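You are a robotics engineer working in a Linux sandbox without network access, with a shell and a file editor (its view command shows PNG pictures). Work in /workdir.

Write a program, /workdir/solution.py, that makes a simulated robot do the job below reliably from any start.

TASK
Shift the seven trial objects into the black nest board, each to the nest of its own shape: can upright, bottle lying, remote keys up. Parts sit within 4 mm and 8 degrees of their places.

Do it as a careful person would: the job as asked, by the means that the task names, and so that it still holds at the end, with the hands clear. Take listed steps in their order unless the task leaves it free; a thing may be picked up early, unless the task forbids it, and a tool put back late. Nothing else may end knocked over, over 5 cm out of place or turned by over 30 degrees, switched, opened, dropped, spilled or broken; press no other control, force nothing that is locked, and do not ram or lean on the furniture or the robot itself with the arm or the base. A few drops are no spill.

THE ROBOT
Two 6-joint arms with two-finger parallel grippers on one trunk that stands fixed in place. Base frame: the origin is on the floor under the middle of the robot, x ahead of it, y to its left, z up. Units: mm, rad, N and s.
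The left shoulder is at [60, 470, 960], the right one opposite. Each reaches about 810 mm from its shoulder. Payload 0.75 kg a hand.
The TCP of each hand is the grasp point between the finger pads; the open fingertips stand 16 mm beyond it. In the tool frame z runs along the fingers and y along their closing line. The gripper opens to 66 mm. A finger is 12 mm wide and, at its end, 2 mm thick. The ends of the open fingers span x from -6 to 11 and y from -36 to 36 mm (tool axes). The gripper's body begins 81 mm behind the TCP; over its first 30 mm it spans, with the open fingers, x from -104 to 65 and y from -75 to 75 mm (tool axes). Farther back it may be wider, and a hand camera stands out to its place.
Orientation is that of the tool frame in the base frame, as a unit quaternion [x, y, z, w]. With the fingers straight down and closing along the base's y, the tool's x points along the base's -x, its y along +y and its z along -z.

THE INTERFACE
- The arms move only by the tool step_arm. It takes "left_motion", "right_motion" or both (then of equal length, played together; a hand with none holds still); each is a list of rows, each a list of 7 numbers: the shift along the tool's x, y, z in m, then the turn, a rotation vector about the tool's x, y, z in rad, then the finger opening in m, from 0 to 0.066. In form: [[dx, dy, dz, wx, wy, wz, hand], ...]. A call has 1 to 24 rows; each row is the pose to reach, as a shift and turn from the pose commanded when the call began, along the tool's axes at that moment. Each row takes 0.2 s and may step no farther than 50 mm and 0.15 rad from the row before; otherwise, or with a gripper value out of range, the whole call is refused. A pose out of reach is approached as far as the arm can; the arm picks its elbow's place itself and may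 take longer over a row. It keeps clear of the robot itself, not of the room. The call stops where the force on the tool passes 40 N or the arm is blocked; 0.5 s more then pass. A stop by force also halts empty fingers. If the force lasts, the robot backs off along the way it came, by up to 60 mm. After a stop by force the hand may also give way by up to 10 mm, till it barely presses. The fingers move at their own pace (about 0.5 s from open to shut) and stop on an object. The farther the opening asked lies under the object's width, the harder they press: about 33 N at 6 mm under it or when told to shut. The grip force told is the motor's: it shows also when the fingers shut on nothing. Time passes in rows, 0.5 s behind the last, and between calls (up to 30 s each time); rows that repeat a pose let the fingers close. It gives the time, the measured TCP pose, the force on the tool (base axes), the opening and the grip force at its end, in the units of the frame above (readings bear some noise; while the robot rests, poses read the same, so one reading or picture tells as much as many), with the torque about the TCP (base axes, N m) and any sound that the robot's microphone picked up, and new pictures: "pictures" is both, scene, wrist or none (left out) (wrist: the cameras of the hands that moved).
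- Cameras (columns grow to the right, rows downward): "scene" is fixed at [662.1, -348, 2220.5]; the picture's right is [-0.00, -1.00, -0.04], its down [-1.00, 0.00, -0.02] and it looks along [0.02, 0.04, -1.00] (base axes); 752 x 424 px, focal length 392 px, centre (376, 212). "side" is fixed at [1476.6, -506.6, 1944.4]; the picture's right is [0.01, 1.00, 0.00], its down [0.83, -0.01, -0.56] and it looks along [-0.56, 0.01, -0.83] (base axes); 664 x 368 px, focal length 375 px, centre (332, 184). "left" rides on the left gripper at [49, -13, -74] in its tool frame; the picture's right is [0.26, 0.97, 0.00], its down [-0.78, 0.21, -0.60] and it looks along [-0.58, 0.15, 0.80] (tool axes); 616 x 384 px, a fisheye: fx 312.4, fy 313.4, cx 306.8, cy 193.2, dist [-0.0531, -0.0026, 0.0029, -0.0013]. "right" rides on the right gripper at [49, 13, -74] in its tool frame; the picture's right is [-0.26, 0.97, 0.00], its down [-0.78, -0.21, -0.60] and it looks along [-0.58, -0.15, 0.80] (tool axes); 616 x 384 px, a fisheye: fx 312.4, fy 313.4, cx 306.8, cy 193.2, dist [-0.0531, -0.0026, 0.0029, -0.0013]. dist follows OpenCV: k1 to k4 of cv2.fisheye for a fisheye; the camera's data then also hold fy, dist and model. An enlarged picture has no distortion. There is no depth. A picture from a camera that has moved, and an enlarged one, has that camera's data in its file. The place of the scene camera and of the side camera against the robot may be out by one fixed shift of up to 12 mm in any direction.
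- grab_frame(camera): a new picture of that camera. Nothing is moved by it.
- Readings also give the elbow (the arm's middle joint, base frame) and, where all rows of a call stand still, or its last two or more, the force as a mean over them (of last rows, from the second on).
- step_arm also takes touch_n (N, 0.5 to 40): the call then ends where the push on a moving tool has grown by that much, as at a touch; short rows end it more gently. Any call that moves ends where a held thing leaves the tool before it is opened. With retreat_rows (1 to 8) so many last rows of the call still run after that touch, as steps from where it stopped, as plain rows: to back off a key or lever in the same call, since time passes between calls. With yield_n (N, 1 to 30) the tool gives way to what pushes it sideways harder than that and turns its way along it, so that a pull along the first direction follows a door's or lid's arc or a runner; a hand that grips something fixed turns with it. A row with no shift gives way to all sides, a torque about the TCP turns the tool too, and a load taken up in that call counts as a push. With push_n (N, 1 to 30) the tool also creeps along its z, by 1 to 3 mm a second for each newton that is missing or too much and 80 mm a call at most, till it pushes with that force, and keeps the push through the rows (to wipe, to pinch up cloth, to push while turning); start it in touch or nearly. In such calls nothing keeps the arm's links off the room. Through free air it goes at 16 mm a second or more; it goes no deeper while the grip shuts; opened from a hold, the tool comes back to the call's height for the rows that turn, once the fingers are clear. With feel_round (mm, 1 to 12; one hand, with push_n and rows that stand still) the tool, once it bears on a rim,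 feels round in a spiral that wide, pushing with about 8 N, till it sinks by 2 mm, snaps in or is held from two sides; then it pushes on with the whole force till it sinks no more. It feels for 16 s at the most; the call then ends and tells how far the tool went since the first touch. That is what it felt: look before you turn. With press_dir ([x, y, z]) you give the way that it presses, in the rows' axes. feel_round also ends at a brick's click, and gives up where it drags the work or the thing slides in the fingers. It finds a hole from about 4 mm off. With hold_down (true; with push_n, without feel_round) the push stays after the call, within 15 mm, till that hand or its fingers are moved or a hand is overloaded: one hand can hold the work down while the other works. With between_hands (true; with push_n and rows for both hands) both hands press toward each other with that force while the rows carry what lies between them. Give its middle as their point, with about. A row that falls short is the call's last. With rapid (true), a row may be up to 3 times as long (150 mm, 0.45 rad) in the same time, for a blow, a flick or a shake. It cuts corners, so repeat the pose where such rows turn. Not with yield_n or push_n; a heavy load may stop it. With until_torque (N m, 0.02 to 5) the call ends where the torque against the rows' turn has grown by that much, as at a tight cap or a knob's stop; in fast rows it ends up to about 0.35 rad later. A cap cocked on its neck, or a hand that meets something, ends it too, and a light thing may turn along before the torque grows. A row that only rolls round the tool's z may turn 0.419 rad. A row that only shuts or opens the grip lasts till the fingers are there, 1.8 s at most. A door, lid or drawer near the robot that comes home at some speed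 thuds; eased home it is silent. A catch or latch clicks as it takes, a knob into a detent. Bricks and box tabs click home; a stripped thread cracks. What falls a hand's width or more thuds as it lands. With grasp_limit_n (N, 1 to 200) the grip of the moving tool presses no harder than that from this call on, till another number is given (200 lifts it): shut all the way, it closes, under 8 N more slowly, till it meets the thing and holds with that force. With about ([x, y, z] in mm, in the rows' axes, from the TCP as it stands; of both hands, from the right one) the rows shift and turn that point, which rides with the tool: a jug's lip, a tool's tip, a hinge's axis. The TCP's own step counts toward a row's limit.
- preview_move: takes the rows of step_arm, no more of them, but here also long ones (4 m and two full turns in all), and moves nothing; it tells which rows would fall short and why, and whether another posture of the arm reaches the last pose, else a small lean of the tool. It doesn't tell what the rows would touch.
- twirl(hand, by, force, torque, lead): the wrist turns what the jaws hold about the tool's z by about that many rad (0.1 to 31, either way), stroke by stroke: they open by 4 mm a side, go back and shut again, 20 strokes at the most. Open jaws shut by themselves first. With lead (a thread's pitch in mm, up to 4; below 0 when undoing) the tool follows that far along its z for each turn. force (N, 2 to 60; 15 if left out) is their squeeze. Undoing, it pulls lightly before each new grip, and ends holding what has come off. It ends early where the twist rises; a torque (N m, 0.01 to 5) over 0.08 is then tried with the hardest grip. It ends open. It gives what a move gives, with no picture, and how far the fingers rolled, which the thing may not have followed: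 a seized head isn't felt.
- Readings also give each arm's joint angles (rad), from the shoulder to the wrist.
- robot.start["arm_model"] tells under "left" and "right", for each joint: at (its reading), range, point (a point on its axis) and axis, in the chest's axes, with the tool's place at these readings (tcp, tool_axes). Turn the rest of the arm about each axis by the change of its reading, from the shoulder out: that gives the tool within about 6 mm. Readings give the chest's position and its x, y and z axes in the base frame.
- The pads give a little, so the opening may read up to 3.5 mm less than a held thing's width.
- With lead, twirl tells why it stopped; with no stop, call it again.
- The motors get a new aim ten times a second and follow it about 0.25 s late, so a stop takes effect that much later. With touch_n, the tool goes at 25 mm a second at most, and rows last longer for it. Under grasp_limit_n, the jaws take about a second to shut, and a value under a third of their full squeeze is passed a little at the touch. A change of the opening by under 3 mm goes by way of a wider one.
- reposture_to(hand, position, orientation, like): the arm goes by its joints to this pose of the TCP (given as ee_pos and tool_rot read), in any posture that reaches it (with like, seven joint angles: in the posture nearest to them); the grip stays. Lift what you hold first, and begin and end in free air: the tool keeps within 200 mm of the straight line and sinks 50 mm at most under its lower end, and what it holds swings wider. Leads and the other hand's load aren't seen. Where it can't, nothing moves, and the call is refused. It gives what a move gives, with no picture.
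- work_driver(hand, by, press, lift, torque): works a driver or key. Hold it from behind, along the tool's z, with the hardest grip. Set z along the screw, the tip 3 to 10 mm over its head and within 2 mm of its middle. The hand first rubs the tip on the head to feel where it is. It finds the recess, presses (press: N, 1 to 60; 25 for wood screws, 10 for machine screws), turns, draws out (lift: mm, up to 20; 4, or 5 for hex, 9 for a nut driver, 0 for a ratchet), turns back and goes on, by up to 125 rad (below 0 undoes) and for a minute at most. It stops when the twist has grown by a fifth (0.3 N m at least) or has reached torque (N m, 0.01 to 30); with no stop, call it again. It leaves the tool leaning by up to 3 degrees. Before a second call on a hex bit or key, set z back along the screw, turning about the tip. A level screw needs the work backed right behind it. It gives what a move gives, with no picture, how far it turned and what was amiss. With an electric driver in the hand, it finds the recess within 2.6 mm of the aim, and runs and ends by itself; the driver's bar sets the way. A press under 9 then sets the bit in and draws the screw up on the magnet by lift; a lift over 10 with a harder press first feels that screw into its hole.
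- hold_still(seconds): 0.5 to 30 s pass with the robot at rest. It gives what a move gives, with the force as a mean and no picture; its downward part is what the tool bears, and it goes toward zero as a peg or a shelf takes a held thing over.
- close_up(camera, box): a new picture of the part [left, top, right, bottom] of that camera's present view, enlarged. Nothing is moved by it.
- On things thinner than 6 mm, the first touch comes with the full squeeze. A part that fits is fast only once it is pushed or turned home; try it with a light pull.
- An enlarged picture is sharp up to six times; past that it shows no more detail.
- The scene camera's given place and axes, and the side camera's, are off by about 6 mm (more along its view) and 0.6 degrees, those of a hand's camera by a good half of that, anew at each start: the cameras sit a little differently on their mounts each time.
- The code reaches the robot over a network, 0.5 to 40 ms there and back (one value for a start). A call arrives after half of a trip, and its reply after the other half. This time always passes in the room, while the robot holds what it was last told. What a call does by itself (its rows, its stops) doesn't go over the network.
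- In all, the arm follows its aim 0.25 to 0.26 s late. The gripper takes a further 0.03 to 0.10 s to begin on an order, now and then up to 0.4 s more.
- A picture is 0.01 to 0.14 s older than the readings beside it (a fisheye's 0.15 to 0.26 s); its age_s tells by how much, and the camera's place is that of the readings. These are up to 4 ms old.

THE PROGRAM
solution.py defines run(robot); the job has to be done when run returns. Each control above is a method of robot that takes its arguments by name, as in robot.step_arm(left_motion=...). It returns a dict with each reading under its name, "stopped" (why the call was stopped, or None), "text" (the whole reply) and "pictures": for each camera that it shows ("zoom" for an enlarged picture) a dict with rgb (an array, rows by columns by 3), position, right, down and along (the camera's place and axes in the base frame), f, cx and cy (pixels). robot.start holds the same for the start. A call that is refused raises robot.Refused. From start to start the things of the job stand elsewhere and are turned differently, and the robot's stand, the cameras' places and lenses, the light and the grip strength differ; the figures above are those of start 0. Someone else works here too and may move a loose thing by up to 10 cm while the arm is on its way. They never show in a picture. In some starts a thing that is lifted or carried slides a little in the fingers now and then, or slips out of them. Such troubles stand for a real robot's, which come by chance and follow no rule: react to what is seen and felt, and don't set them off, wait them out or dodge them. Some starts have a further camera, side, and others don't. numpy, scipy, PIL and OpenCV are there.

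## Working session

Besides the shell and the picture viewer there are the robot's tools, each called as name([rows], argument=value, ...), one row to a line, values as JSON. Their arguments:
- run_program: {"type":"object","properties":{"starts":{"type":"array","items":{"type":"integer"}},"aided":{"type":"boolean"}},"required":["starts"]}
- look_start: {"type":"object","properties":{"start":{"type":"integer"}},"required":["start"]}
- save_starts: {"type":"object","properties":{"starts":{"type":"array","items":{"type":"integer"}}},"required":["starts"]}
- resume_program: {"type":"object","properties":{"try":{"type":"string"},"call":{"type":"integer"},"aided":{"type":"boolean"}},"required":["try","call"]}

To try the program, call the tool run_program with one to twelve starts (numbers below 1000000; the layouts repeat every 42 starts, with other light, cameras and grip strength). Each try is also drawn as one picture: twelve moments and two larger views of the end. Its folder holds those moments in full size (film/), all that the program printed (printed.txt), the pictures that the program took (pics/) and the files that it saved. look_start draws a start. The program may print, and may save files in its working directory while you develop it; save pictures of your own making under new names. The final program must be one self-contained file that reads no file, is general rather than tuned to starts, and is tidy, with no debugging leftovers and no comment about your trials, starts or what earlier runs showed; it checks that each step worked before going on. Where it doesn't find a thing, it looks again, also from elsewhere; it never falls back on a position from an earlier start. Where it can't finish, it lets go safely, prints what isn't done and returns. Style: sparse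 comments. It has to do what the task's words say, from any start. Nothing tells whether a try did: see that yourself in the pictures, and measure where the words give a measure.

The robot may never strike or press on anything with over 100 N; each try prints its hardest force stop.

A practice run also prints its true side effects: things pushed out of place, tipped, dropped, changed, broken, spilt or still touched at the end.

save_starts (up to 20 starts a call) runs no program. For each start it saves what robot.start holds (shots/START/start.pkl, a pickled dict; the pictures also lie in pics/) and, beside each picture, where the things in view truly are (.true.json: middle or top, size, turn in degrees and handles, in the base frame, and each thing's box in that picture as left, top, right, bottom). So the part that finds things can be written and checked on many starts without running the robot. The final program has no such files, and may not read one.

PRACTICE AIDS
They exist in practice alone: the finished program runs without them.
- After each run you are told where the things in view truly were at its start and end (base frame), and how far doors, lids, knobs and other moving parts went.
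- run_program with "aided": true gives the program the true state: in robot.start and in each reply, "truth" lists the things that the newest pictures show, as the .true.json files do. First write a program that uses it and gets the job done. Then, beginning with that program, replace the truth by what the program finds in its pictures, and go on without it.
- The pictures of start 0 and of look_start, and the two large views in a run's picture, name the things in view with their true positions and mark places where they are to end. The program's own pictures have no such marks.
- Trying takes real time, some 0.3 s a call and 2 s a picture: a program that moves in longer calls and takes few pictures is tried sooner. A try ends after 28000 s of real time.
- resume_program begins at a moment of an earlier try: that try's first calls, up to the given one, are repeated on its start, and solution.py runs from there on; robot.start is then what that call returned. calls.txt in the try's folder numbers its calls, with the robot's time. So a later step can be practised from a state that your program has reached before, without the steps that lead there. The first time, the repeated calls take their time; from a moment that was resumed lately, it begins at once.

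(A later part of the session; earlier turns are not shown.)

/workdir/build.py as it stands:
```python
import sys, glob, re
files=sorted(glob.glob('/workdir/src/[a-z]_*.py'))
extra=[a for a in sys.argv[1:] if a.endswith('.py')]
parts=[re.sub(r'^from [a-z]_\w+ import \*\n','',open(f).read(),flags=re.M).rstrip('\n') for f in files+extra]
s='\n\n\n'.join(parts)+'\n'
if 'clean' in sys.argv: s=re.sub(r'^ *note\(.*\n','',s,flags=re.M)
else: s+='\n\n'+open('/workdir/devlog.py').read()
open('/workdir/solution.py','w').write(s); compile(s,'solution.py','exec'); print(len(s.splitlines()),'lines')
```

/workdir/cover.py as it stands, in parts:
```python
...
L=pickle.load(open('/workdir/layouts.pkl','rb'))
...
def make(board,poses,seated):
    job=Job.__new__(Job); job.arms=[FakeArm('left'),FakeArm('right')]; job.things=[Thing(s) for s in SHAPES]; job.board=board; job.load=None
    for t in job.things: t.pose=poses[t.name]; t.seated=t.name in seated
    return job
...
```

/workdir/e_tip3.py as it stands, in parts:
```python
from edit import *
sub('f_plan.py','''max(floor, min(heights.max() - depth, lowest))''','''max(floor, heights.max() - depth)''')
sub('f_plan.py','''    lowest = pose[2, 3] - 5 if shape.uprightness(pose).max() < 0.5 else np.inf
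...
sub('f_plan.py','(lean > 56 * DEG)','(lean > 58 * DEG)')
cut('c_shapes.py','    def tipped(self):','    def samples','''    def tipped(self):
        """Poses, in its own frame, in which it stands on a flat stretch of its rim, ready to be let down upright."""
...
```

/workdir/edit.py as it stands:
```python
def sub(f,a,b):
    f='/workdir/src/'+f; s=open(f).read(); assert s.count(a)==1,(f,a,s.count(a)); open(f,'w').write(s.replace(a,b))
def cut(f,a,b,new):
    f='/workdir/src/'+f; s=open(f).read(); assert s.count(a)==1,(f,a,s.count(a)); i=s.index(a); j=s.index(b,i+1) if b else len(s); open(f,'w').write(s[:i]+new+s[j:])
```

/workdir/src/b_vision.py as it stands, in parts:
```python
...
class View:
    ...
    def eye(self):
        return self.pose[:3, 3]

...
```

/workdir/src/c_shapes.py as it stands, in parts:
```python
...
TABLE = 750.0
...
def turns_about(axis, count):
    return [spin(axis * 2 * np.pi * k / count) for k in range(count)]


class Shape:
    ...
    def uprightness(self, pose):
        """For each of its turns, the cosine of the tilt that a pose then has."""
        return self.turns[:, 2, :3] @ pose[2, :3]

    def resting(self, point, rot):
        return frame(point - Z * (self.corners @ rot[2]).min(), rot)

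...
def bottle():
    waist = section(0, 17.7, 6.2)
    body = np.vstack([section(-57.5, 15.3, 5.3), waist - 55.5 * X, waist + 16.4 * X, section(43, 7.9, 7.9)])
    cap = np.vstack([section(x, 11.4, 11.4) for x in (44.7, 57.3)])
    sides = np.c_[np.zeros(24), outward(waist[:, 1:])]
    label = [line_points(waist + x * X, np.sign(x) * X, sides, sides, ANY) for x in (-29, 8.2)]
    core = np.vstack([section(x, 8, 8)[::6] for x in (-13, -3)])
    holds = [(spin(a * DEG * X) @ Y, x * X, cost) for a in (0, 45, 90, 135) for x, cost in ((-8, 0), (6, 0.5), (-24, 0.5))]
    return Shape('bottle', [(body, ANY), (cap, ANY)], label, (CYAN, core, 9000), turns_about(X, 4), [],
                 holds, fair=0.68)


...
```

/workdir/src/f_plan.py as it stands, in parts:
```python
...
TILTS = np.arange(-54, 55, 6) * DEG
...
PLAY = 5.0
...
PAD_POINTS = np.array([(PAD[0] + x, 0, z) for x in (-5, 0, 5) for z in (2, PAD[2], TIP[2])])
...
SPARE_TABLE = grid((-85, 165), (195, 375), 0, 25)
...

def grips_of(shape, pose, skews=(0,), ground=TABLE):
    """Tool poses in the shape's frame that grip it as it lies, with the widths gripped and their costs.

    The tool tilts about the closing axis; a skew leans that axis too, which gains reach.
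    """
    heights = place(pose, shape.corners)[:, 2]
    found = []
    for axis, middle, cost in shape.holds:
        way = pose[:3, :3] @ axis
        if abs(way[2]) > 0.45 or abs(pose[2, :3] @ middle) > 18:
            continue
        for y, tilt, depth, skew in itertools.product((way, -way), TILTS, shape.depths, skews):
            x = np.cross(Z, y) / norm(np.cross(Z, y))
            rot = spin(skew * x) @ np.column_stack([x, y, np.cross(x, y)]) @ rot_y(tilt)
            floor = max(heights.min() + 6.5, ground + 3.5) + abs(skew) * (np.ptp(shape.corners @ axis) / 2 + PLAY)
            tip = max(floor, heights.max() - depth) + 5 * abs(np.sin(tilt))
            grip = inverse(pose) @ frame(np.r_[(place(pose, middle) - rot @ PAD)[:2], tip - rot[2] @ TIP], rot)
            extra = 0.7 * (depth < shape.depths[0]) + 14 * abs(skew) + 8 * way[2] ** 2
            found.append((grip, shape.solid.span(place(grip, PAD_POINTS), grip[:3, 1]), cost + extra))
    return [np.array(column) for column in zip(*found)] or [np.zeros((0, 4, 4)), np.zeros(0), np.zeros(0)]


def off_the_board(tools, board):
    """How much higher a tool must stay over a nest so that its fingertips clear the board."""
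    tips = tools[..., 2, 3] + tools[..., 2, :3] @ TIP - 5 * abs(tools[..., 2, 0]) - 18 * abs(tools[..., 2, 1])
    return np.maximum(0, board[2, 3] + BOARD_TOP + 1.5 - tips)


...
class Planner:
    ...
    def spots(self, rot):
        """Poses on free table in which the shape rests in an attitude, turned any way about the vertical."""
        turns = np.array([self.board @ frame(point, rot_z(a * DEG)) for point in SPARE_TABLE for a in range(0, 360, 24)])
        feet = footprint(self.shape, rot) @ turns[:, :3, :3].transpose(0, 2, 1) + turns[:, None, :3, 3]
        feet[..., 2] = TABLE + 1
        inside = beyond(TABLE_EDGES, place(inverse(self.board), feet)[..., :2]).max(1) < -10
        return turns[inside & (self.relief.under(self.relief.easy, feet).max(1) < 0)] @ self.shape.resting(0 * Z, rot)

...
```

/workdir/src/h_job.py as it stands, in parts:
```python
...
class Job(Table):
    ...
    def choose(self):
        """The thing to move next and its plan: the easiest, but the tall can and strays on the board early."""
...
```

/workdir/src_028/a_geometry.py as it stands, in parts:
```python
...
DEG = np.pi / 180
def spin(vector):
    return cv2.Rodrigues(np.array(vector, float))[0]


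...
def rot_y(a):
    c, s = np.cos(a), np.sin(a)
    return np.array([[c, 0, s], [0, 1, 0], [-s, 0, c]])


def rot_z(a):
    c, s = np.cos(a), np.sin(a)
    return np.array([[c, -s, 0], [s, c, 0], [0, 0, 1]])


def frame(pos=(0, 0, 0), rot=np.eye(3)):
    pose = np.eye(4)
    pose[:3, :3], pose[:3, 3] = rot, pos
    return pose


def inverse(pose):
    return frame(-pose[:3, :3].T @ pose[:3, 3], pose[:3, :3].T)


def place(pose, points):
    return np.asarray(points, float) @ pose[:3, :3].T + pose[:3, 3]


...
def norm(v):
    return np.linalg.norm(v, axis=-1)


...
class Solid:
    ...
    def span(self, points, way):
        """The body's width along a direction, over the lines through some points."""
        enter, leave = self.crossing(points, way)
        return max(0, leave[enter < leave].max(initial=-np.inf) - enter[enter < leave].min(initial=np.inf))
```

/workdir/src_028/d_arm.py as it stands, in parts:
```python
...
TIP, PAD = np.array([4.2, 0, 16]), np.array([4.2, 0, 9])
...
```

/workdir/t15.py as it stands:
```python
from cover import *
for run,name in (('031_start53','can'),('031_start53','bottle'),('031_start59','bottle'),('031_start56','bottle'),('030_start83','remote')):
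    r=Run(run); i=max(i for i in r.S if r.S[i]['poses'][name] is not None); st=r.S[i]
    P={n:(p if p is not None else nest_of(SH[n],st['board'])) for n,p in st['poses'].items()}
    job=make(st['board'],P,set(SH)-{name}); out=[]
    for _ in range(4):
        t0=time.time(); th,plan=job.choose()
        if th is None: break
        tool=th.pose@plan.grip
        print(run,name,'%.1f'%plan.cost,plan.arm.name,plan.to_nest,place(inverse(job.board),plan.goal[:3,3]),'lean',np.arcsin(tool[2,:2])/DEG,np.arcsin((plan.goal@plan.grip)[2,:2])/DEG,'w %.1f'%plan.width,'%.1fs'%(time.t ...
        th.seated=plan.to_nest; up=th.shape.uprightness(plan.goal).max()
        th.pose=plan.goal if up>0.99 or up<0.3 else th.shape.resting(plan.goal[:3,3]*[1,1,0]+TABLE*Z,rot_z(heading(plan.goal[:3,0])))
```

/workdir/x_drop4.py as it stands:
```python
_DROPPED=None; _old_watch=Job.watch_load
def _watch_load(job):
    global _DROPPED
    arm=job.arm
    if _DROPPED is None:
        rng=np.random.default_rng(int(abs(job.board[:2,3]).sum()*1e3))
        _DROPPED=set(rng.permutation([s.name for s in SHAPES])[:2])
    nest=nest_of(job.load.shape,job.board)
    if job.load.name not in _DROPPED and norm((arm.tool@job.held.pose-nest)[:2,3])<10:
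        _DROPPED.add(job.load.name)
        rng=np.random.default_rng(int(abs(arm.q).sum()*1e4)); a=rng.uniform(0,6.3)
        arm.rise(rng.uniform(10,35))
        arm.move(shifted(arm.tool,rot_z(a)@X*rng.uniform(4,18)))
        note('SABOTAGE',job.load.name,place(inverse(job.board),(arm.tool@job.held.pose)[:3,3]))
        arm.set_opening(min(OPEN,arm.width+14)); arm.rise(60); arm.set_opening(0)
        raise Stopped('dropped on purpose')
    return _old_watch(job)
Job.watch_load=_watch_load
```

```bash
cd /workdir; cat src/b_vision.py; cat devlog.py; cat n.sh; cat check.py
```

```text
from a_geometry import *
# ---------------------------------------------------------------- pictures

RED, ORANGE, YELLOW, GREEN, CYAN, PURPLE, DARK, BRIGHT, ANY = range(9)
HUES = {RED: (2, 15), ORANGE: (22, 13), YELLOW: (46, 17), GREEN: (136, 45), CYAN: (200, 28), PURPLE: (261, 35)}


def tints(rgb):
    """For each pixel, how much it is of each colour, and how dark or bright."""
    hsv = cv2.cvtColor(rgb.reshape(1, -1, 3), cv2.COLOR_RGB2HSV)[0]
    vivid = np.clip((hsv[:, 1] * hsv[:, 2] / (hsv[:, 2] + 0.06) - 0.12) / 0.17, 0, 1)
    layers = [vivid * np.clip((width - abs((hsv[:, 0] - hue + 180) % 360 - 180)) / (0.4 * width), 0, 1)
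              for hue, width in HUES.values()]
    light = np.log(rgb.reshape(-1, 3).mean(1) + 0.08)
    return np.stack(layers + [-light, light], -1).reshape(rgb.shape[:-1] + (8,))


class View:
    """An undistorted picture, white-balanced on the table, with the camera's pose and what rides in front of it."""

    def __init__(self, picture, pose, screens=()):
        rgb = picture['rgb'].astype(np.float32) / 255
        some = rgb[::5, ::5].reshape(-1, 3)
        pale = some[(some.min(1) > 0.72 * some.max(1)) & (some.max(1) > 0.5) & (some.max(1) < 0.98)]
        if len(pale) > 200:
            rgb /= np.median(pale / pale.mean(1, keepdims=True), 0)
        self.rgb = cv2.GaussianBlur(rgb, (0, 0), 0.7)
        self.f, self.middle = picture['f'], np.array([picture['cx'], picture['cy']]) - 0.5
        self.size = np.array(rgb.shape[1::-1])
        self.pose = self.prior = pose
        self.screens, self.backdrop = screens, None
        self._layers = None

    def moved(self, pose, screens):
        view = copy.copy(self)
        view.pose = view.prior = pose
        view.screens, view.backdrop = screens, None
        return view

    @property
    def eye(self):
        return self.pose[:3, 3]

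    @property
    def layers(self):
        if self._layers is None:
            self._layers = tints(self.rgb)
        return self._layers

    def project(self, points):
        local = (points - self.eye) @ self.pose[:3, :3]
        return self.middle + self.f * local[..., :2] / np.maximum(local[..., 2:], 1.0)

    def ground(self, pixels, z):
        rays = np.c_[(pixels - self.middle) / self.f, np.ones(len(pixels))] @ self.pose[:3, :3].T
        return self.eye + rays * ((z - self.eye[2]) / np.minimum(rays[:, 2], -1e-3))[:, None]

    def shows(self, pixels, margin=3):
        return ((pixels > margin) & (pixels < self.size - 1 - margin)).all(-1)

    def read(self, pixels):
        grid = pixels.reshape(len(pixels), -1, 2).astype(np.float32)
        return cv2.remap(self.rgb, grid, None, cv2.INTER_LINEAR, borderMode=cv2.BORDER_REPLICATE)

    def tint(self, points, kind):
        flat = self.project(points)
        return tints(self.read(flat))[:, 0, kind] * self.shows(flat)

    def blobs(self, colour, z, but=()):
        """Middles and areas of the patches of a colour, taken to lie at height z, but for some convex regions."""
        mask = cv2.morphologyEx((self.layers[..., colour] > 0.5).astype(np.uint8), cv2.MORPH_OPEN, np.ones((2, 2)))
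        for corners in but:
            cv2.fillConvexPoly(mask, cv2.convexHull(self.project(corners).clip(-9999, 9999).astype(np.int32)), 0)
        _, _, stats, middles = cv2.connectedComponentsWithStats(mask)
        points = self.ground(middles[1:], z)
        depth = (points - self.eye) @ self.pose[:3, 2]
        return points, stats[1:, 4] * (depth / self.f) ** 2 * depth / (self.eye[2] - z)

    def outline(self, corners, kind, step=6):
        """Points round the silhouette of a convex shape: place, outward normal in the picture, kind."""
        if ((corners - self.eye) @ self.pose[:3, 2]).min() < 8:
            return np.zeros((0, 6))
        flat = self.project(corners)
        order = cv2.convexHull(flat.astype(np.float32), returnPoints=False)[:, 0]
        side = np.roll(flat[order], -1, 0) - flat[order]
        length = norm(side) + 1e-9
        ends = np.cumsum(length)
        count = int(np.clip(ends[-1] / step, min(32, ends[-1] / 2 + 4), 400))
        along = (np.arange(count) + 0.5) * ends[-1] / count
        k = np.searchsorted(ends, along)
        back = ((ends[k] - along) / length[k])[:, None]
        points = back * corners[order[k]] + (1 - back) * corners[np.roll(order, -1)[k]]
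        return np.c_[points, side[k, ::-1] * [1, -1] / length[k, None], np.full(count, kind)]

    def within(self, corners, points, margin=0.0):
        hull = cv2.convexHull(self.project(corners).astype(np.float32))[:, 0].astype(float)
        return beyond(hull, self.project(points)) < -margin if len(hull) > 2 else np.zeros(len(points), bool)

    def edges(self, samples, reach):
        """For each outline point, the offset in pixels to the nearest fitting edge, and whether there is one."""
        pitch = max(1.0, reach / 14)
        half = int(np.ceil(reach / pitch)) + 3
        t = np.arange(-half, half + 1) * pitch
        normal, kind = samples[:, 3:5], samples[:, 5].astype(int)
        line = self.project(samples[:, :3])[:, None] + t[:, None] * normal[:, None]
        aside = (normal[:, ::-1] * [1.5, -1.5])[:, None]
        rgb = (self.read(line) + self.read(line + aside) + self.read(line - aside)) / 3
        level = np.take_along_axis(tints(rgb), np.minimum(kind, BRIGHT)[:, None, None], 2)[..., 0]
        inside, outside = (level[:, 1:-5] + level[:, 2:-4]) / 2, (level[:, 4:-2] + level[:, 5:-1]) / 2
        slope = norm(rgb[:, 2:] - rgb[:, :-2])
        contrast = (slope / (norm(rgb[:, 1:-1]) + 0.15))[:, 2:-2] / 0.07
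        shaded = np.minimum(contrast * (0.6 + 0.4 * inside), 1.05 + 0.25 * inside)
        coloured = np.maximum((inside - outside) / 0.3, shaded)
        step = np.select([kind[:, None] < DARK, kind[:, None] < ANY], [coloured, (inside - outside) / 0.13], contrast)
        step = step * self.shows(line[:, 3:-3])
        best = (np.sqrt(np.maximum(step, 0)) * np.exp(-0.7 * (t[3:-3] / reach) ** 2)).argmax(1)
        rows = np.arange(len(best))
        found = step[rows, best] > 1
        best = best + 1 + np.stack([slope[rows, best + k] for k in (1, 2, 3)]).argmax(0)
        a, b, c = (slope[rows, best + k] for k in (-1, 0, 1))
        return t[best + 1] + pitch * np.clip((c - a) / np.maximum(4 * b - 2 * a - 2 * c, 1e-6), -0.5, 0.5), found


def camera_pose(picture):
    axes = np.column_stack([picture[k] for k in ('right', 'down', 'along')])
    return frame(picture['position'], spin(turn_of(axes)))


class Item:
    """A shape to be fitted to a picture: where it is expected, and how surely (None: fixed)."""

    def __init__(self, shape, pose, doubt=None):
        self.shape, self.prior, self.pose, self.doubt = shape, pose, pose, doubt
        self.seen, self.match, self.merit, self.error = 0, 0.0, 0.0, doubt


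def in_sight(view, points, item, others):
    """Which of an item's points lie in the picture and behind nothing else."""
    clear = view.shows(view.project(points))
    screens = [(solid, view.pose @ pose) for solid, pose in view.screens]
    for solid, pose in screens + [(m.shape.solid, m.pose) for m in others if m is not item and m.shape.solid]:
        clear[clear] = ~solid.hides(pose, view.eye, points[clear], 2.5)
    return clear


def visible(view, item, others):
    samples = item.shape.samples(view, item.pose)
    return samples[in_sight(view, samples[:, :3], item, others)]


def fit(view, items, reaches, doubt=None, others=()):
    """Moves the items, and the camera if it is in doubt, till their outlines lie on the picture's edges.

    Returns the covariance left in the camera's pose.
    """
    camera = Item(None, view.prior, doubt)
    camera.pose = view.pose
    free = [m for m in [camera] + items if m.doubt is not None]
    slot = {id(m): slice(6 * k, 6 * k + 6) for k, m in enumerate(free)}
    prior = np.zeros((6 * len(free),) * 2)
    for m in free:
        prior[slot[id(m)], slot[id(m)]] = np.linalg.inv(m.doubt)
    for reach in reaches:
        rows, offsets, counts = [np.zeros((0, len(prior)))], [np.zeros(0)], []
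        for item in items:
            samples = visible(view, item, [*items, *others])
            item.seen = len(samples)
            if item.seen:
                offset, found = view.edges(samples, reach)
                points, normal = samples[found, :3], samples[found, 3:5]
                local = (points - view.eye) @ view.pose[:3, :3]
                pull = np.c_[normal, -(normal * local[:, :2]).sum(1) / local[:, 2]] * view.f / local[:, 2:]
                pull = pull @ view.pose[:3, :3].T
                jac = np.zeros((len(points), len(prior)))
                for m, sign in ((camera, -1), (item, 1)):
                    if m.doubt is not None:
                        jac[:, slot[id(m)]] = sign * np.c_[pull, np.cross(points - m.pose[:3, 3], pull)]
                rows.append(jac)
                offsets.append(offset[found])
            counts.append(len(offsets[-1]) if item.seen else 0)
        jac, offset = np.vstack(rows), np.concatenate(offsets)
        drift = np.concatenate([twist_to(m.pose, m.prior) for m in free] + [[]])
        change, noise = np.zeros(len(prior)), max(1.5, reach / 5)
        for scale in (reach, reach / 2, reach / 4, reach / 5):
            weight = 1 / (1 + ((offset - jac @ change) / max(scale, 1.2)) ** 2) ** 2 / noise ** 2
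            info = prior + jac.T @ (jac * weight[:, None])
            change = np.linalg.solve(info, prior @ drift + jac.T @ (weight * offset))
        for m in free:
            m.pose = twisted(m.pose, change[slot[id(m)]])
        view.pose = camera.pose
    error = np.linalg.inv(info)
    for m in free:
        m.error = error[slot[id(m)], slot[id(m)]]
    for item, left in zip(items, np.split(offset - jac @ change, np.cumsum(counts))):
        item.match = (abs(left) < 0.6 * reaches[-1]).sum() / max(item.seen, 1)
    return camera.error
import pickle, time, traceback
_LOG=[]; _NOTES=[]; _run=run
def note(*a):
    _NOTES.append('%3d '%(len(_LOG)-1)+' '.join(np.array2string(x,precision=1,suppress_small=True,max_line_width=200) if isinstance(x,np.ndarray) else '%.2f'%x if isinstance(x,float) else str(x) for x in a))
def _pack(r):
    r=dict(r); r['pictures']={k:dict(p,rgb=cv2.imencode('.png',p['rgb'])[1]) for k,p in (r.get('pictures') or {}).items()}
    return r
class _Rec:
    def __init__(s,r):
        s._r=r; s.Refused=r.Refused; s.start=dict(r.start)
        if 'scene' not in (s.start.get('pictures') or {}):
            s.start['pictures']={}
            for c in ('scene','side'):
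                try: s.start['pictures'].update(r.grab_frame(camera=c)['pictures'])
                except r.Refused: pass
        _LOG.append(('start',{},_pack(s.start)))
    def __getattr__(s,n):
        def f(**k):
            try: r=getattr(s._r,n)(**k)
            except s.Refused as e: _LOG.append((n,k,str(e))); raise
            _LOG.append((n,k,_pack(r))); return r
        return f
def run(robot):
    try: _run(_Rec(robot))
    except Exception: _NOTES.append(traceback.format_exc()); print('CRASH',_NOTES[-1][-400:])
    finally:
        _NOTES.append('cpu %.0f'%time.process_time())
        pickle.dump(_LOG,open('log.pkl','wb')); pickle.dump(_STATES,open('states.pkl','wb')); open('notes.txt','w').write('\n'.join(_NOTES)+'\n')
_STATES={}
def _watch(name):
    old=getattr(Job,name)
    def new(job,*a,**k):
        try: return old(job,*a,**k)
        finally:
            arm=job.arm; _STATES[len(_LOG)-1]=dict(arm=arm.name,tool=arm.tool,mount=arm.mount,width=arm.width,board=job.board,poses={t.name:t.pose for t in job.things},load=job.load and job.load.name,grip=job.load and inverse(job.held.pose),error=arm.error)
    setattr(Job,name,new)
for _n in ('locate','measure_load'): _watch(_n)
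#!/bin/bash
# n.sh run [pattern]
tr -s ' ' < $(ls -d runs/$1* | head -1)/notes.txt | sed 's/\[ /[/g; s/-sided prism//; s/ block//; s/-0\. /0 /g; s/\. / /g; s/\.\]/]/g' | grep -E "${2:-.}" | cut -c1-${3:-130}
"""Nest errors from the truth in the run's last replies (aided runs)."""
from dev import *
for d in sorted(glob.glob('/workdir/runs/'+sys.argv[1]+'*')):
    L=pickle.load(open(d+'/log.pkl','rb')); last={}; 
    for n,k,r in L:
        if not isinstance(r,str):
            for t in r.get('truth') or []: last[t['name']]=t
    board=frame(np.array(last['peg board']['centre'])*[1,1,0]+[-163.5,-40,750]); out=[]
    for n,t in last.items():
        if NM.get(n,n) in SH:
            name,p=true_pose(t); p[2,3]=t['centre'][2]; sh=SH[name]; o=off(sh,nest_of(sh,board),p)
            out.append((norm(o[:3]),0 if name in('can','bottle','cube') else abs(o[5])))
    print(d.split('/')[-1],len(out),np.max(out,0).round(1),end=' | ')
```

```bash
cd /workdir; cp -r src src_031; (python3 cover.py moved 25 1 > /tmp/before.txt &) ; sleep 1; python3 - <<'E'
from edit import *
sub('f_plan.py','''            extra = 0.7 * (depth < shape.depths[0]) + 14 * abs(skew) + 8 * way[2] ** 2
            found.append((grip, shape.solid.span(place(grip, PAD_POINTS), grip[:3, 1]), cost + extra))
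''','''            high, low = (shape.solid.span(place(grip, PAD_POINTS) + z * pose[2, :3], grip[:3, 1]) for z in (4, -8))
            extra = 0.7 * (depth < shape.depths[0]) + 14 * abs(skew) + 8 * way[2] ** 2 + 3 * max(0, low - high - 1)
            found.append((grip, max(high, low), cost + extra))
''')
sub('f_plan.py','''    The tool tilts about the closing axis; a skew leans that axis too, which gains reach.
''','''    The tool tilts about the closing axis; a skew leans that axis too, which gains reach. Fingers that end above
    the widest part would squeeze the shape out.
''')
sub('f_plan.py','''        turns = np.array([self.board @ frame(point, rot_z(a * DEG)) for point in SPARE_TABLE for a in range(0, 360, 24)])
''','''        turns = self.board @ np.array([frame(point, turn) for point in SPARE_TABLE for turn in turns_about(Z, 15)])
''')
sub('c_shapes.py','''    holds = [(spin(a * DEG * X) @ Y, x * X, cost) for a in (0, 45, 90, 135) for x, cost in ((-8, 0), (6, 0.5), (-24, 0.5))]
''','''    holds = [(turn @ Y, x * X, cost) for turn in turns_about(X, 8)[:4] for x, cost in ((-8, 0), (6, 0.5), (-24, 0.5))]
''')
sub('c_shapes.py','''                 holds, fair=0.68)''','''                 holds, (22, 14, 28), 0.68)''')
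E
python3 t15.py; awk 'length>120{print FILENAME": "FNR}' src/*.py; cat /tmp/before.txt
```

```text
031_start53 can 16.2 right False [ 28.64 217.5   26.66] lean [17.95  4.04] [17.95  4.04] w 49.3 10.1s
031_start53 can 7.5 left False [-39.55 195.    44.  ] lean [-35.9    4.04] [50.8   0.01] w 49.3 9.9s
031_start53 can 0.0 right True [ -44. -116.   50.] lean [0.   0.01] [0.   0.01] w 49.2 1.5s
031_start53 bottle 9.8 left False [-39.55 195.    22.26] lean [35.99 -1.39] [35.12 -8.99] w 44.8 10.9s
031_start53 bottle 0.1 right True [50.   75.   23.65] lean [0. 0.] [-0.    0.01] w 35.3 0.4s
031_start59 bottle 9.8 left False [-39.55 195.    22.26] lean [36.  -0.4] [35.06 -9.  ] w 44.8 9.3s
031_start59 bottle 0.0 right True [50.   75.   23.65] lean [0. 0.] [-0. -0.] w 35.3 0.4s
031_start56 bottle 9.6 right False [-62.27 240.    22.26] lean [36.  -0.2] [34.47 -9.01] w 44.6 7.1s
031_start56 bottle 0.1 right True [50.   75.   23.65] lean [0. 0.] [-0.01 -0.01] w 35.3 0.3s
030_start83 remote 0.5 right True [ 50.  -75.   15.5] lean [-6.    0.13] [ 1.26 -0.01] w 32.9 0.1s
src/d_arm.py: 125
src/g_table.py: 81
src/g_table.py: 150
src/h_job.py: 100
src/h_job.py: 110
src/h_job.py: 204
cube tips 0 none: 0 cost [1.1 5.4] 0.6s 
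three-sided prism tips 0 none: 0 cost [0.9 4.1] 0.8s 
six-sided prism tips 0 none: 0 cost [0.8 3.1] 0.6s 
```

```bash
cd /workdir; python3 cover.py moved 25 1 > /tmp/after.txt; cat /tmp/before.txt; echo; cat /tmp/after.txt
```

```text
cube tips 0 none: 0 cost [1.1 5.4] 0.6s 
three-sided prism tips 0 none: 0 cost [0.9 4.1] 0.8s 
six-sided prism tips 0 none: 0 cost [0.8 3.1] 0.6s 
oval block tips 0 none: 1 cost [3.  5.9] 1.4s 0:[621,-104][190,166]
remote tips 0 none: 1 cost [3.8 6.1] 0.9s 0:[596,81][165,301]
bottle tips 0 none: 0 cost [1.5 3.8] 0.9s 
can tips 0 none: 0 cost [0.8 3.5] 2.0s 

cube tips 0 none: 0 cost [1.1 5.4] 0.6s 
three-sided prism tips 0 none: 0 cost [0.9 4.1] 0.8s 
six-sided prism tips 0 none: 0 cost [0.8 3.1] 0.7s 
oval block tips 0 none: 1 cost [3.  5.9] 1.6s 0:[621,-104][190,166]
remote tips 0 none: 1 cost [3.8 6.1] 0.9s 0:[596,81][165,301]
bottle tips 0 none: 0 cost [1.5 3.8] 1.1s 
can tips 0 none: 0 cost [0.8 3.5] 2.1s 
```

```bash
cd /workdir; (python3 cover2.py all 0 > /tmp/a0.txt &); python3 cover2.py all 1; sleep 20; cat /tmp/a0.txt
```

```text
1:8/4.3 3:10/4.7 5:10/16.0 7:11/4.6 9:9/6.8 11:9/3.6 13:8/4.4 15:10/4.1 17:8/3.6 19:9/4.3 21:9/3.6 23:9/3.6 25:9/3.9 27:8/5.0 30:7/4.0 32:10/6.6 34:9/5.8 36:9/6.1 38:10/5.8 40:8/3.5 0:9/6.5 2:9/3.6 4:10/10.0 6:10/4.3 8:9/4.5 10:9/3.6 12:9/3.8 14:7/4.0 16:9/4.7 18:9/6.4 20:10/4.4 22:10/4.5 24:10/5.2 26:9/3.6 29:9/12.6 31:9/3.6 33:9/3.7 35:10/5.4 37:8/4.4 
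```

```bash
cd /workdir; cat > t16.py <<'E'
from cover import *
for k in map(int,sys.argv[1:]):
    board,P=L[k]; job=make(board,dict(P),set())
    for _ in range(14):
        th,plan=job.choose()
        if th is None: break
        tool=th.pose@plan.grip
        if plan.cost>4: print(k,th.name,'%.1f'%plan.cost,plan.arm.name,plan.to_nest,th.pose[:3,3].round(),'lean',(np.arcsin(tool[2,:2])/DEG).round(),(np.arcsin((plan.goal@plan.grip)[2,:2])/DEG).round(),'w %.1f'%plan.width)
        th.seated=plan.to_nest
        th.pose=plan.goal if th.shape.uprightness(plan.goal).max()>0.99 else th.shape.resting(plan.goal[:3,3]*[1,1,0]+TABLE*Z,np.eye(3))
E
python3 t16.py 5 29 4; head -c 600 dev.py; echo; cat plan_all.txt | head -5; cat plan_b.txt | head -5
```

```text
5 remote 4.8 left False [557.  76. 760.] lean [18.  0.] [18.  0.] w 33.0
5 oval block 16.0 left False [600. -33. 765.] lean [-47.  12.] [-47.  12.] w 30.7
29 oval block 6.5 right True [582. -13. 765.] lean [ 29. -12.] [ 29. -12.] w 31.3
29 remote 12.6 right False [558.  85. 760.] lean [-48.   0.] [-48.   0.] w 31.8
4 remote 6.9 left False [552.  54. 760.] lean [24. -6.] [24. -6.] w 33.8
4 oval block 10.0 left False [615.  91. 765.] lean [-36.   0.] [-36.   0.] w 54.0
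import sys, glob, pickle, time, numpy as np, cv2
sys.path.insert(0,'/workdir/src'); np.set_printoptions(precision=2,suppress=True,linewidth=170)
from mont import *
from e_find import *
def overlay(view,samples,k=1,gamma=0.75):
    im=(255*np.clip(view.rgb,0,1)**gamma).astype(np.uint8)
    if k!=1: im=cv2.resize(im,None,fx=k,fy=k,interpolation=cv2.INTER_CUBIC)
    if len(samples):
        off,ok=view.edges(samples,4)
        for p,o,f in zip(view.project(samples[:,:3]),off,ok):
            c=(0,255,0) if f and abs(o)<2 else (255,0,255)
            cv2.circle(im,tuple(((p+.5)*k*16-8).astype(int)
5 [ 432 -220] 7 can:R-18/1 six:R0/0 thr:R24/1 cub:R-24/2 bot*:L0/3 bot:R-6/0 rem*:L18/5 rem:R0/1 STUCK {'oval block'} 8s
6 [ 332 -220] 7 can:R-6/0 thr:R0/0 six:R0/0 cub:R-12/1 bot*:L0/3 bot:R0/0 rem*:L0/4 rem:R0/1 ova*:L12/4 ova:R0/1 40s
7 [ 432 -170] 7 can:R30/2 six:R-12/0 ova:L24/3 thr*:L0/3 thr:R-6/0 rem*:L0/4 rem:R-6/1 bot*:L0/4 bot:R12/1 cub*:L18/5 cub:R-6/0 18s
8 [ 432 -270] 7 can:R24/1 thr:R0/0 six:R-6/0 ova:R-6/1 cub:R-24/2 bot*:L0/3 bot:R0/0 rem*:L12/4 rem:R0/1 10s
9 [ 432 -320] 7 can:R0/0 six:R0/0 cub:R0/0 bot:R6/0 thr*:L-18/4 thr:R0/0 ova:R-12/4 rem:R42/5 12s
0 [ 432 -170] 7 can:R30/2 six:R-6/0 cub:R18/1 thr:R-24/2 rem*:L0/4 rem:R-6/1 bot*:L0/4 bot:R12/1 ova:L36/7 9s
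1 [ 382 -120] 7 can:R36/3 six:R0/0 ova:L-6/1 bot:L18/1 cub:R24/1 thr:L24/2 rem*:L0/4 rem:R-12/1 7s
2 [ 382 -220] 7 can:R-12/0 six:R0/0 cub:R6/0 thr:R-18/2 bot*:L0/3 bot:R0/0 rem*:L0/4 rem:R0/1 ova:R-24/4 13s
3 [ 432 -220] 7 can:R24/1 six:R-6/0 cub:R-12/1 thr:R24/1 bot*:L0/3 bot:R-6/0 rem*:L-12/4 rem:R0/1 ova*:L18/5 ova:R0/1 21s
4 [ 432 -270] 7 can:R0/0 six:R0/0 thr:R0/0 cub:R12/1 bot*:L0/3 bot:R0/0 rem*:L24/7 rem:R0/1 ova*:L-36/10 ova:R0/1 13s
```

```bash
cd /workdir; sed -i "s#sys.path.insert(0,'/workdir/src')#import os; sys.path.insert(0,os.environ.get('SRC','/workdir/src'))#" dev.py; SRC=/workdir/src_028 python3 t16.py 5 29 4; ls runs | sed 's/_start/ /' | awk '{m=$2%42; if(m==4||m==5||m==29) print}' | tr '\n' ';'
```

```text
5 remote 4.8 left False [557.  76. 760.] lean [18.  0.] [18.  0.] w 32.8
5 oval block 15.7 right False [600. -33. 765.] lean [-41. -12.] [-41. -12.] w 56.6
29 oval block 6.4 right True [582. -13. 765.] lean [36. -6.] [36. -6.] w 29.1
29 remote 7.6 left False [558.  85. 760.] lean [ 6. 12.] [ 6. 12.] w 33.6
4 remote 6.9 left False [552.  54. 760.] lean [24. -6.] [24. -6.] w 33.3
4 oval block 10.0 left False [615.  91. 765.] lean [-36.   0.] [-36.   0.] w 54.0
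007 4;008 4;009 4;010 4;013 5;014 5;015 46;017 71;028 47;
```

```bash
cd /workdir; python3 - <<'E'
from edit import *
cut('f_plan.py','def grips_of(','def off_the_board','''def taper(shape, pose, axis, middle, height):
    """How much narrower a hold is at a height than at its middle; fingers that end there squeeze the shape out."""
    above = middle + max(0, height - place(pose, middle)[2]) * pose[2, :3]
    return shape.solid.span(middle[None], axis) - shape.solid.span(above[None], axis)


def grips_of(shape, pose, skews=(0,), ground=TABLE):
    """Tool poses in the shape's frame that grip it as it lies, with the widths gripped and their costs.

    The tool tilts about the closing axis; a skew leans that axis too, which gains reach.
    """
    heights = place(pose, shape.corners)[:, 2]
    found = []
    for (axis, middle, cost), depth in itertools.product(shape.holds, shape.depths):
        way, level = pose[:3, :3] @ axis, heights.max() - depth
        if abs(way[2]) > 0.45 or abs(pose[2, :3] @ middle) > 18:
            continue
        cost += 0.7 * (depth < shape.depths[0]) + 8 * way[2] ** 2
        cost += 3 * max(0, taper(shape, pose, axis, middle, level + 4) - 1)
        for y, tilt, skew in itertools.product((way, -way), TILTS, skews):
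            x = np.cross(Z, y) / norm(np.cross(Z, y))
            rot = spin(skew * x) @ np.column_stack([x, y, np.cross(x, y)]) @ rot_y(tilt)
            floor = max(heights.min() + 6.5, ground + 3.5) + abs(skew) * (np.ptp(shape.corners @ axis) / 2 + PLAY)
            tip = max(floor, level) + 5 * abs(np.sin(tilt))
            grip = inverse(pose) @ frame(np.r_[(place(pose, middle) - rot @ PAD)[:2], tip - rot[2] @ TIP], rot)
            found.append((grip, shape.solid.span(place(grip, PAD_POINTS), grip[:3, 1]), cost + 14 * abs(skew)))
    return [np.array(column) for column in zip(*found)] or [np.zeros((0, 4, 4)), np.zeros(0), np.zeros(0)]


''')
E
python3 t16.py 5 29 4; python3 t15.py
```

```text
5 remote 4.8 left False [557.  76. 760.] lean [18.  0.] [18.  0.] w 32.8
5 oval block 15.7 right False [600. -33. 765.] lean [-41. -12.] [-41. -12.] w 56.6
29 oval block 6.4 right True [582. -13. 765.] lean [36. -6.] [36. -6.] w 29.1
29 remote 7.6 left False [558.  85. 760.] lean [ 6. 12.] [ 6. 12.] w 33.6
4 remote 6.9 left False [552.  54. 760.] lean [24. -6.] [24. -6.] w 33.3
4 oval block 10.0 left False [615.  91. 765.] lean [-36.   0.] [-36.   0.] w 54.0
031_start53 can 16.2 right False [ 28.64 217.5   26.66] lean [17.95  4.04] [17.95  4.04] w 49.1 9.6s
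031_start53 can 7.4 left False [-62.27 195.    44.  ] lean [-35.9    4.04] [50.79  0.01] w 49.2 8.6s
031_start53 can 0.0 right True [ -44. -116.   50.] lean [-0.    0.01] [-0.    0.01] w 49.2 1.3s
031_start53 bottle 9.8 left False [-39.55 195.    22.26] lean [35.99 -1.39] [35.12 -8.99] w 44.8 10.0s
031_start53 bottle 0.1 right True [50.   75.   23.65] lean [0. 0.] [-0.    0.01] w 35.3 0.3s
031_start59 bottle 9.8 left False [-39.55 195.    22.26] lean [36.  -0.4] [35.06 -9.  ] w 44.8 8.9s
031_start59 bottle 0.0 right True [50.   75.   23.65] lean [0. 0.] [-0. -0.] w 35.3 0.3s
031_start56 bottle 9.6 right False [-62.27 240.    22.26] lean [36.  -0.2] [34.47 -9.01] w 44.8 7.5s
031_start56 bottle 0.1 right True [50.   75.   23.65] lean [0. 0.] [-0.01 -0.01] w 35.3 0.3s
030_start83 remote 0.5 right True [ 50.  -75.   15.5] lean [-6.    0.13] [ 1.26 -0.01] w 32.8 0.1s
```

```bash
cd /workdir; python3 build.py x_drop4.py
```

```text
1806 lines
```

run_program(starts=[53,56,59,60], aided=true)

```text
start 53: the program ran to its end; ended at 977 s after 443 calls; force stops 0; side effects: none; picture: runs/032_start53/film.png
truly, at the start (base frame, mm): mini can middle [233.0, 96.0, 794.0], turned 21.0 degrees; mini bottle middle [288.0, 208.0, 768.0], turned -173.0 degrees; mini remote middle [453.0, 185.0, 759.0], turned -153.0 degrees; wooden cube middle [415.0, 16.0, 767.0], turned 57.0 degrees; three-sided prism middle [442.0, 91.0, 768.0], turned -142.0 degrees; six-sided prism middle [359.0, 102.0, 771.0], turned -27.0 degrees; oval block middle [488.0, 13.0, 765.0], turned -136.0 degrees; wooden peg middle [493.0, -70.0, 793.0], turned -90.0 degrees; peg board middle [495.0, -130.0, 764.0], turned -88.0 degrees; wooden peg middle [560.0, -128.0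, 785.0], turned -90.0 degrees; wooden peg middle [567.0, -188.0, 785.0], turned -90.0 degrees; turntable run button middle [588.0, -5.0, 790.0], slid to -0.0 (shut 0.0, open 2.0); tennis ball middle [527.0, -321.0, 787.0], turned -81.0 degrees; small grey tray middle [527.0, -321.0, 761.0], turned -81.0 degrees; letter block middle [655.0, -145.0, 767.0], turned -78.0 degrees
truly, at the end (base frame, mm): mini can middle [285.0, -287.0, 800.0], turned -112.0 degrees; mini bottle middle [386.0, -96.0, 777.0], turned -2.0 degrees; mini remote middle [381.0, -244.0, 765.0], turned -90.0 degrees; wooden cube middle [288.0, -222.0, 773.0], turned -90.0 degrees; three-sided prism middle [288.0, -165.0, 774.0], turned -90.0 degrees; six-sided prism middle [288.0, -110.0, 777.0], turned 149.0 degrees; oval block middle [289.0, -52.0, 771.0], turned 90.0 degrees; tennis ball middle [527.0, -321.0, 787.0], turned -81.0 degrees; small grey tray middle [527.0, -321.0, 761.0], turned -81.0 degrees
truly, parts that move: turntable run button slides from 0 (shut) to 2 (open) mm: -0 at the start, -0 to -0 on the way, -0 at the end; turntable platter turns from 0 (shut) to 360 (open) degrees: 0 at the start, 0 to 0 on the way, 0 at the end
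Setback: dropped on purpose
Setback: dropped on purpose
Setback: dropped on purpose
Setback: dropped on purpose
Setback: dropped on purpose
All seven objects are in their nests.

start 56: the program ran to its end; ended at 625 s after 372 calls; force stops 0; side effects: none; picture: runs/032_start56/film.png
truly, at the start (base frame, mm): mini can middle [388.0, -28.0, 794.0], turned -48.0 degrees; mini bottle middle [396.0, 60.0, 768.0], turned -170.0 degrees; mini remote middle [540.0, 32.0, 759.0], turned 38.0 degrees; wooden cube middle [563.0, -148.0, 767.0], turned 55.0 degrees; three-sided prism middle [463.0, -51.0, 768.0], turned 12.0 degrees; six-sided prism middle [353.0, -99.0, 771.0], turned -87.0 degrees; oval block middle [457.0, -129.0, 765.0], turned -51.0 degrees; wooden peg middle [593.0, -220.0, 793.0], turned -90.0 degrees; peg board middle [595.0, -280.0, 764.0], turned -88.0 degrees; wooden peg middle [660.0, -278.0, 785.0], turned -90.0 degrees; wooden peg middle [667.0, -338.0, 785.0], turned -90.0 degrees; turntable run button middle [688.0, -155.0, 790.0], slid to -0.0 (shut 0.0, open 2.0)
truly, at the end (base frame, mm): 
truly, parts that move: turntable run button slides from 0 (shut) to 2 (open) mm: -0 at the start, -0 to -0 on the way, -0 at the end; turntable platter turns from 0 (shut) to 360 (open) degrees: 0 at the start, 0 to 0 on the way, 0 at the end
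Setback: dropped on purpose
Setback: dropped on purpose
Setback: dropped on purpose
Setback: dropped on purpose
Setback: dropped on purpose
All seven objects are in their nests.

start 59: the program ran to its end; ended at 1015 s after 429 calls; force stops 0; side effects: trial cube is still touched; picture: runs/032_start59/film.png
truly, at the start (base frame, mm): mini can middle [259.0, 119.0, 794.0], turned 38.0 degrees; mini bottle middle [329.0, 213.0, 768.0], turned 178.0 degrees; mini remote middle [447.0, 104.0, 759.0], turned -159.0 degrees; wooden cube middle [432.0, 5.0, 767.0], turned 89.0 degrees; three-sided prism middle [344.0, 147.0, 768.0], turned -60.0 degrees; six-sided prism middle [288.0, 38.0, 771.0], turned 91.0 degrees; oval block middle [354.0, 8.0, 765.0], turned -67.0 degrees; wooden peg middle [493.0, -70.0, 793.0], turned -90.0 degrees; peg board middle [495.0, -130.0, 764.0], turned -88.0 degrees; wooden peg middle [560.0, -128.0, 785.0], turned -90.0 degrees; wooden peg middle [567.0, -188.0, 785.0], turned -90.0 degrees; turntable run button middle [588.0, -5.0, 790.0], slid to -0.0 (shut 0.0, open 2.0); tennis ball middle [504.0, -313.0, 787.0], turned -99.0 degrees; small grey tray middle [504.0, -313.0, 761.0], turned -99.0 degrees; letter block middle [655.0, -145.0, 767.0], turned -78.0 degrees; letter block middle [690.0, -200.0, 767.0], turned -55.0 degrees
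truly, at the end (base frame, mm): mini can middle [288.0, -287.0, 800.0], turned 123.0 degrees; mini bottle middle [385.0, -95.0, 777.0], turned 180.0 degrees; mini remote middle [382.0, -246.0, 765.0], turned -90.0 degrees; wooden cube middle [195.0, -221.0, 766.0], turned 90.0 degrees; three-sided prism middle [279.0, -161.0, 774.0], turned 31.0 degrees; six-sided prism middle [289.0, -111.0, 777.0], turned 90.0 degrees; oval block middle [288.0, -51.0, 771.0], turned 90.0 degrees; tennis ball middle [504.0, -313.0, 787.0], turned -99.0 degrees; small grey tray middle [504.0, -313.0, 761.0], turned -99.0 degrees
truly, parts that move: turntable run button slides from 0 (shut) to 2 (open) mm: -0 at the start, -0 to -0 on the way, -0 at the end; turntable platter turns from 0 (shut) to 360 (open) degrees: 0 at the start, 0 to 0 on the way, 0 at the end
Setback: dropped on purpose
Setback: dropped on purpose
Setback: dropped on purpose
Setback: the cube is not where it was
Setback: dropped on purpose
Setback: dropped on purpose
Not in their nests: cube

start 60: the program ran to its end; ended at 773 s after 422 calls; force stops 0; side effects: none; picture: runs/032_start60/film.png
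truly, at the start (base frame, mm): mini can middle [351.0, 20.0, 794.0], turned -25.0 degrees; mini bottle middle [401.0, 110.0, 768.0], turned 179.0 degrees; mini remote middle [542.0, 49.0, 759.0], turned -171.0 degrees; wooden cube middle [498.0, -81.0, 767.0], turned -152.0 degrees; three-sided prism middle [448.0, 18.0, 768.0], turned -78.0 degrees; six-sided prism middle [420.0, -72.0, 771.0], turned 147.0 degrees; oval block middle [567.0, -33.0, 765.0], turned -179.0 degrees; wooden peg middle [593.0, -170.0, 793.0], turned -90.0 degrees; peg board middle [595.0, -230.0, 764.0], turned -88.0 degrees; wooden peg middle [660.0, -228.0, 785.0], turned -90.0 degrees; wooden peg middle [667.0, -288.0, 785.0], turned -90.0 degrees; tennis ball middle [652.0, -405.0, 787.0], turned -102.0 degrees; small grey tray middle [652.0, -405.0, 761.0], turned -102.0 degrees; turntable run button middle [688.0, -105.0, 790.0], slid to -0.0 (shut 0.0, open 2.0); letter block middle [755.0, -245.0, 767.0], turned -78.0 degrees
truly, at the end (base frame, mm): mini can middle [389.0, -387.0, 800.0], turned -64.0 degrees; mini bottle middle [483.0, -195.0, 774.0], turned 96.0 degrees; mini remote middle [481.0, -344.0, 765.0], turned -90.0 degrees; wooden cube middle [388.0, -321.0, 773.0], turned 89.0 degrees; three-sided prism middle [388.0, -267.0, 774.0], turned -90.0 degrees; six-sided prism middle [387.0, -211.0, 777.0], turned 150.0 degrees; oval block middle [388.0, -151.0, 771.0], turned 91.0 degrees
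truly, parts that move: turntable run button slides from 0 (shut) to 2 (open) mm: -0 at the start, -0 to -0 on the way, -0 at the end; turntable platter turns from 0 (shut) to 360 (open) degrees: 0 at the start, 0 to 0 on the way, 0 at the end
Setback: dropped on purpose
Setback: dropped on purpose
Setback: dropped on purpose
Setback: dropped on purpose
Setback: dropped on purpose
Setback: the bottle is not gripped well
All seven objects are in their nests.
```

```bash
cd /workdir; ./n.sh 032_start53 'PLAN|SABO|TROUBLE|bottle|MISS|missing' 150 | tail -42; ls runs/032_start53/film
```

```text
 83 missing []
 83 PLAN cube right 1.37 True [18 0]
106 PLAN six left 1.30 True [18 -0.3]
125 SABOTAGE six [-36 62.6 65.1]
128 TROUBLE dropped on purpose
136 missing []
136 PLAN six left 4.33 True [-27.4 -23.1]
161 PLAN oval left 2.51 True [-12 -0.2]
186 PLAN bottle left 3.29 False [0 -0]
190 sits bottle [-94.8 304 -5.7] 97.43
192 sits bottle [-94.9 304.1 -5.8] 97.44
197 HELD bottle 140 0.84 [-0.4 -0.2 -0.5 1.2 -0.4 -0.1] 35.00
201 held bottle 140 0.89 [0 -0.1 0 0.2 0 0 ] 35.00
203 held bottle 139 0.81 [0 0 0 0.2 0 0 ] 35.00
208 sits bottle [-89.8 121 -5.9] 90.10
209 PLAN bottle right 0.21 True [0 0]
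215 sits bottle [-89.8 121.3 -5.9] 90.07
217 sits bottle [-89.9 121.2 -5.9] 90.02
222 HELD bottle 144 0.71 [-0.6 0.1 -0.4 -0.6 -0.6 -0.1] 35.20
227 SABOTAGE bottle [60.4 77.7 63.1]
230 TROUBLE dropped on purpose
233 found bottle 0.99 0.00 [51.2 73.5 23.5] [0 0 1] 0.70
234 missing []
234 PLAN three left 3.39 True [24 -0.1]
250 SABOTAGE three [-34.2 14.8 93.5]
253 TROUBLE dropped on purpose
258 missing []
258 PLAN three right 0.74 True [0 0]
281 PLAN remote left 3.65 False [0 -0]
305 PLAN remote right 0.59 True [0 0]
338 sits bottle [4 -0.7 -0.3] 1.32
341 missing []
341 PLAN can right 18.97 False [12 0.2]
363 PLAN can left 7.36 False [42 -0.2]
389 PLAN can right 0.24 True [0 -0.9]
397 PLAN can right 0.36 True [0 -3]
425 found bottle 1.00 0.68 [53.8 73.7 27.5] [0 0.5 0.9] 6.00
427 sits bottle [12.9 -1.9 7.2] 31.64
430 found bottle 0.99 0.00 [51.3 73.9 23.5] [0 0 1] 0.70
434 missing []
434 PLAN can right 0.06 True [0 1.2]
442 sits bottle [3.2 -0.5 0.4] 1.44
00_0s.png
01_46s.png
02_74s.png
03_112s.png
04_164s.png
05_221s.png
06_318s.png
07_398s.png
08_549s.png
09_789s.png
10_876s.png
11_977s.png
```

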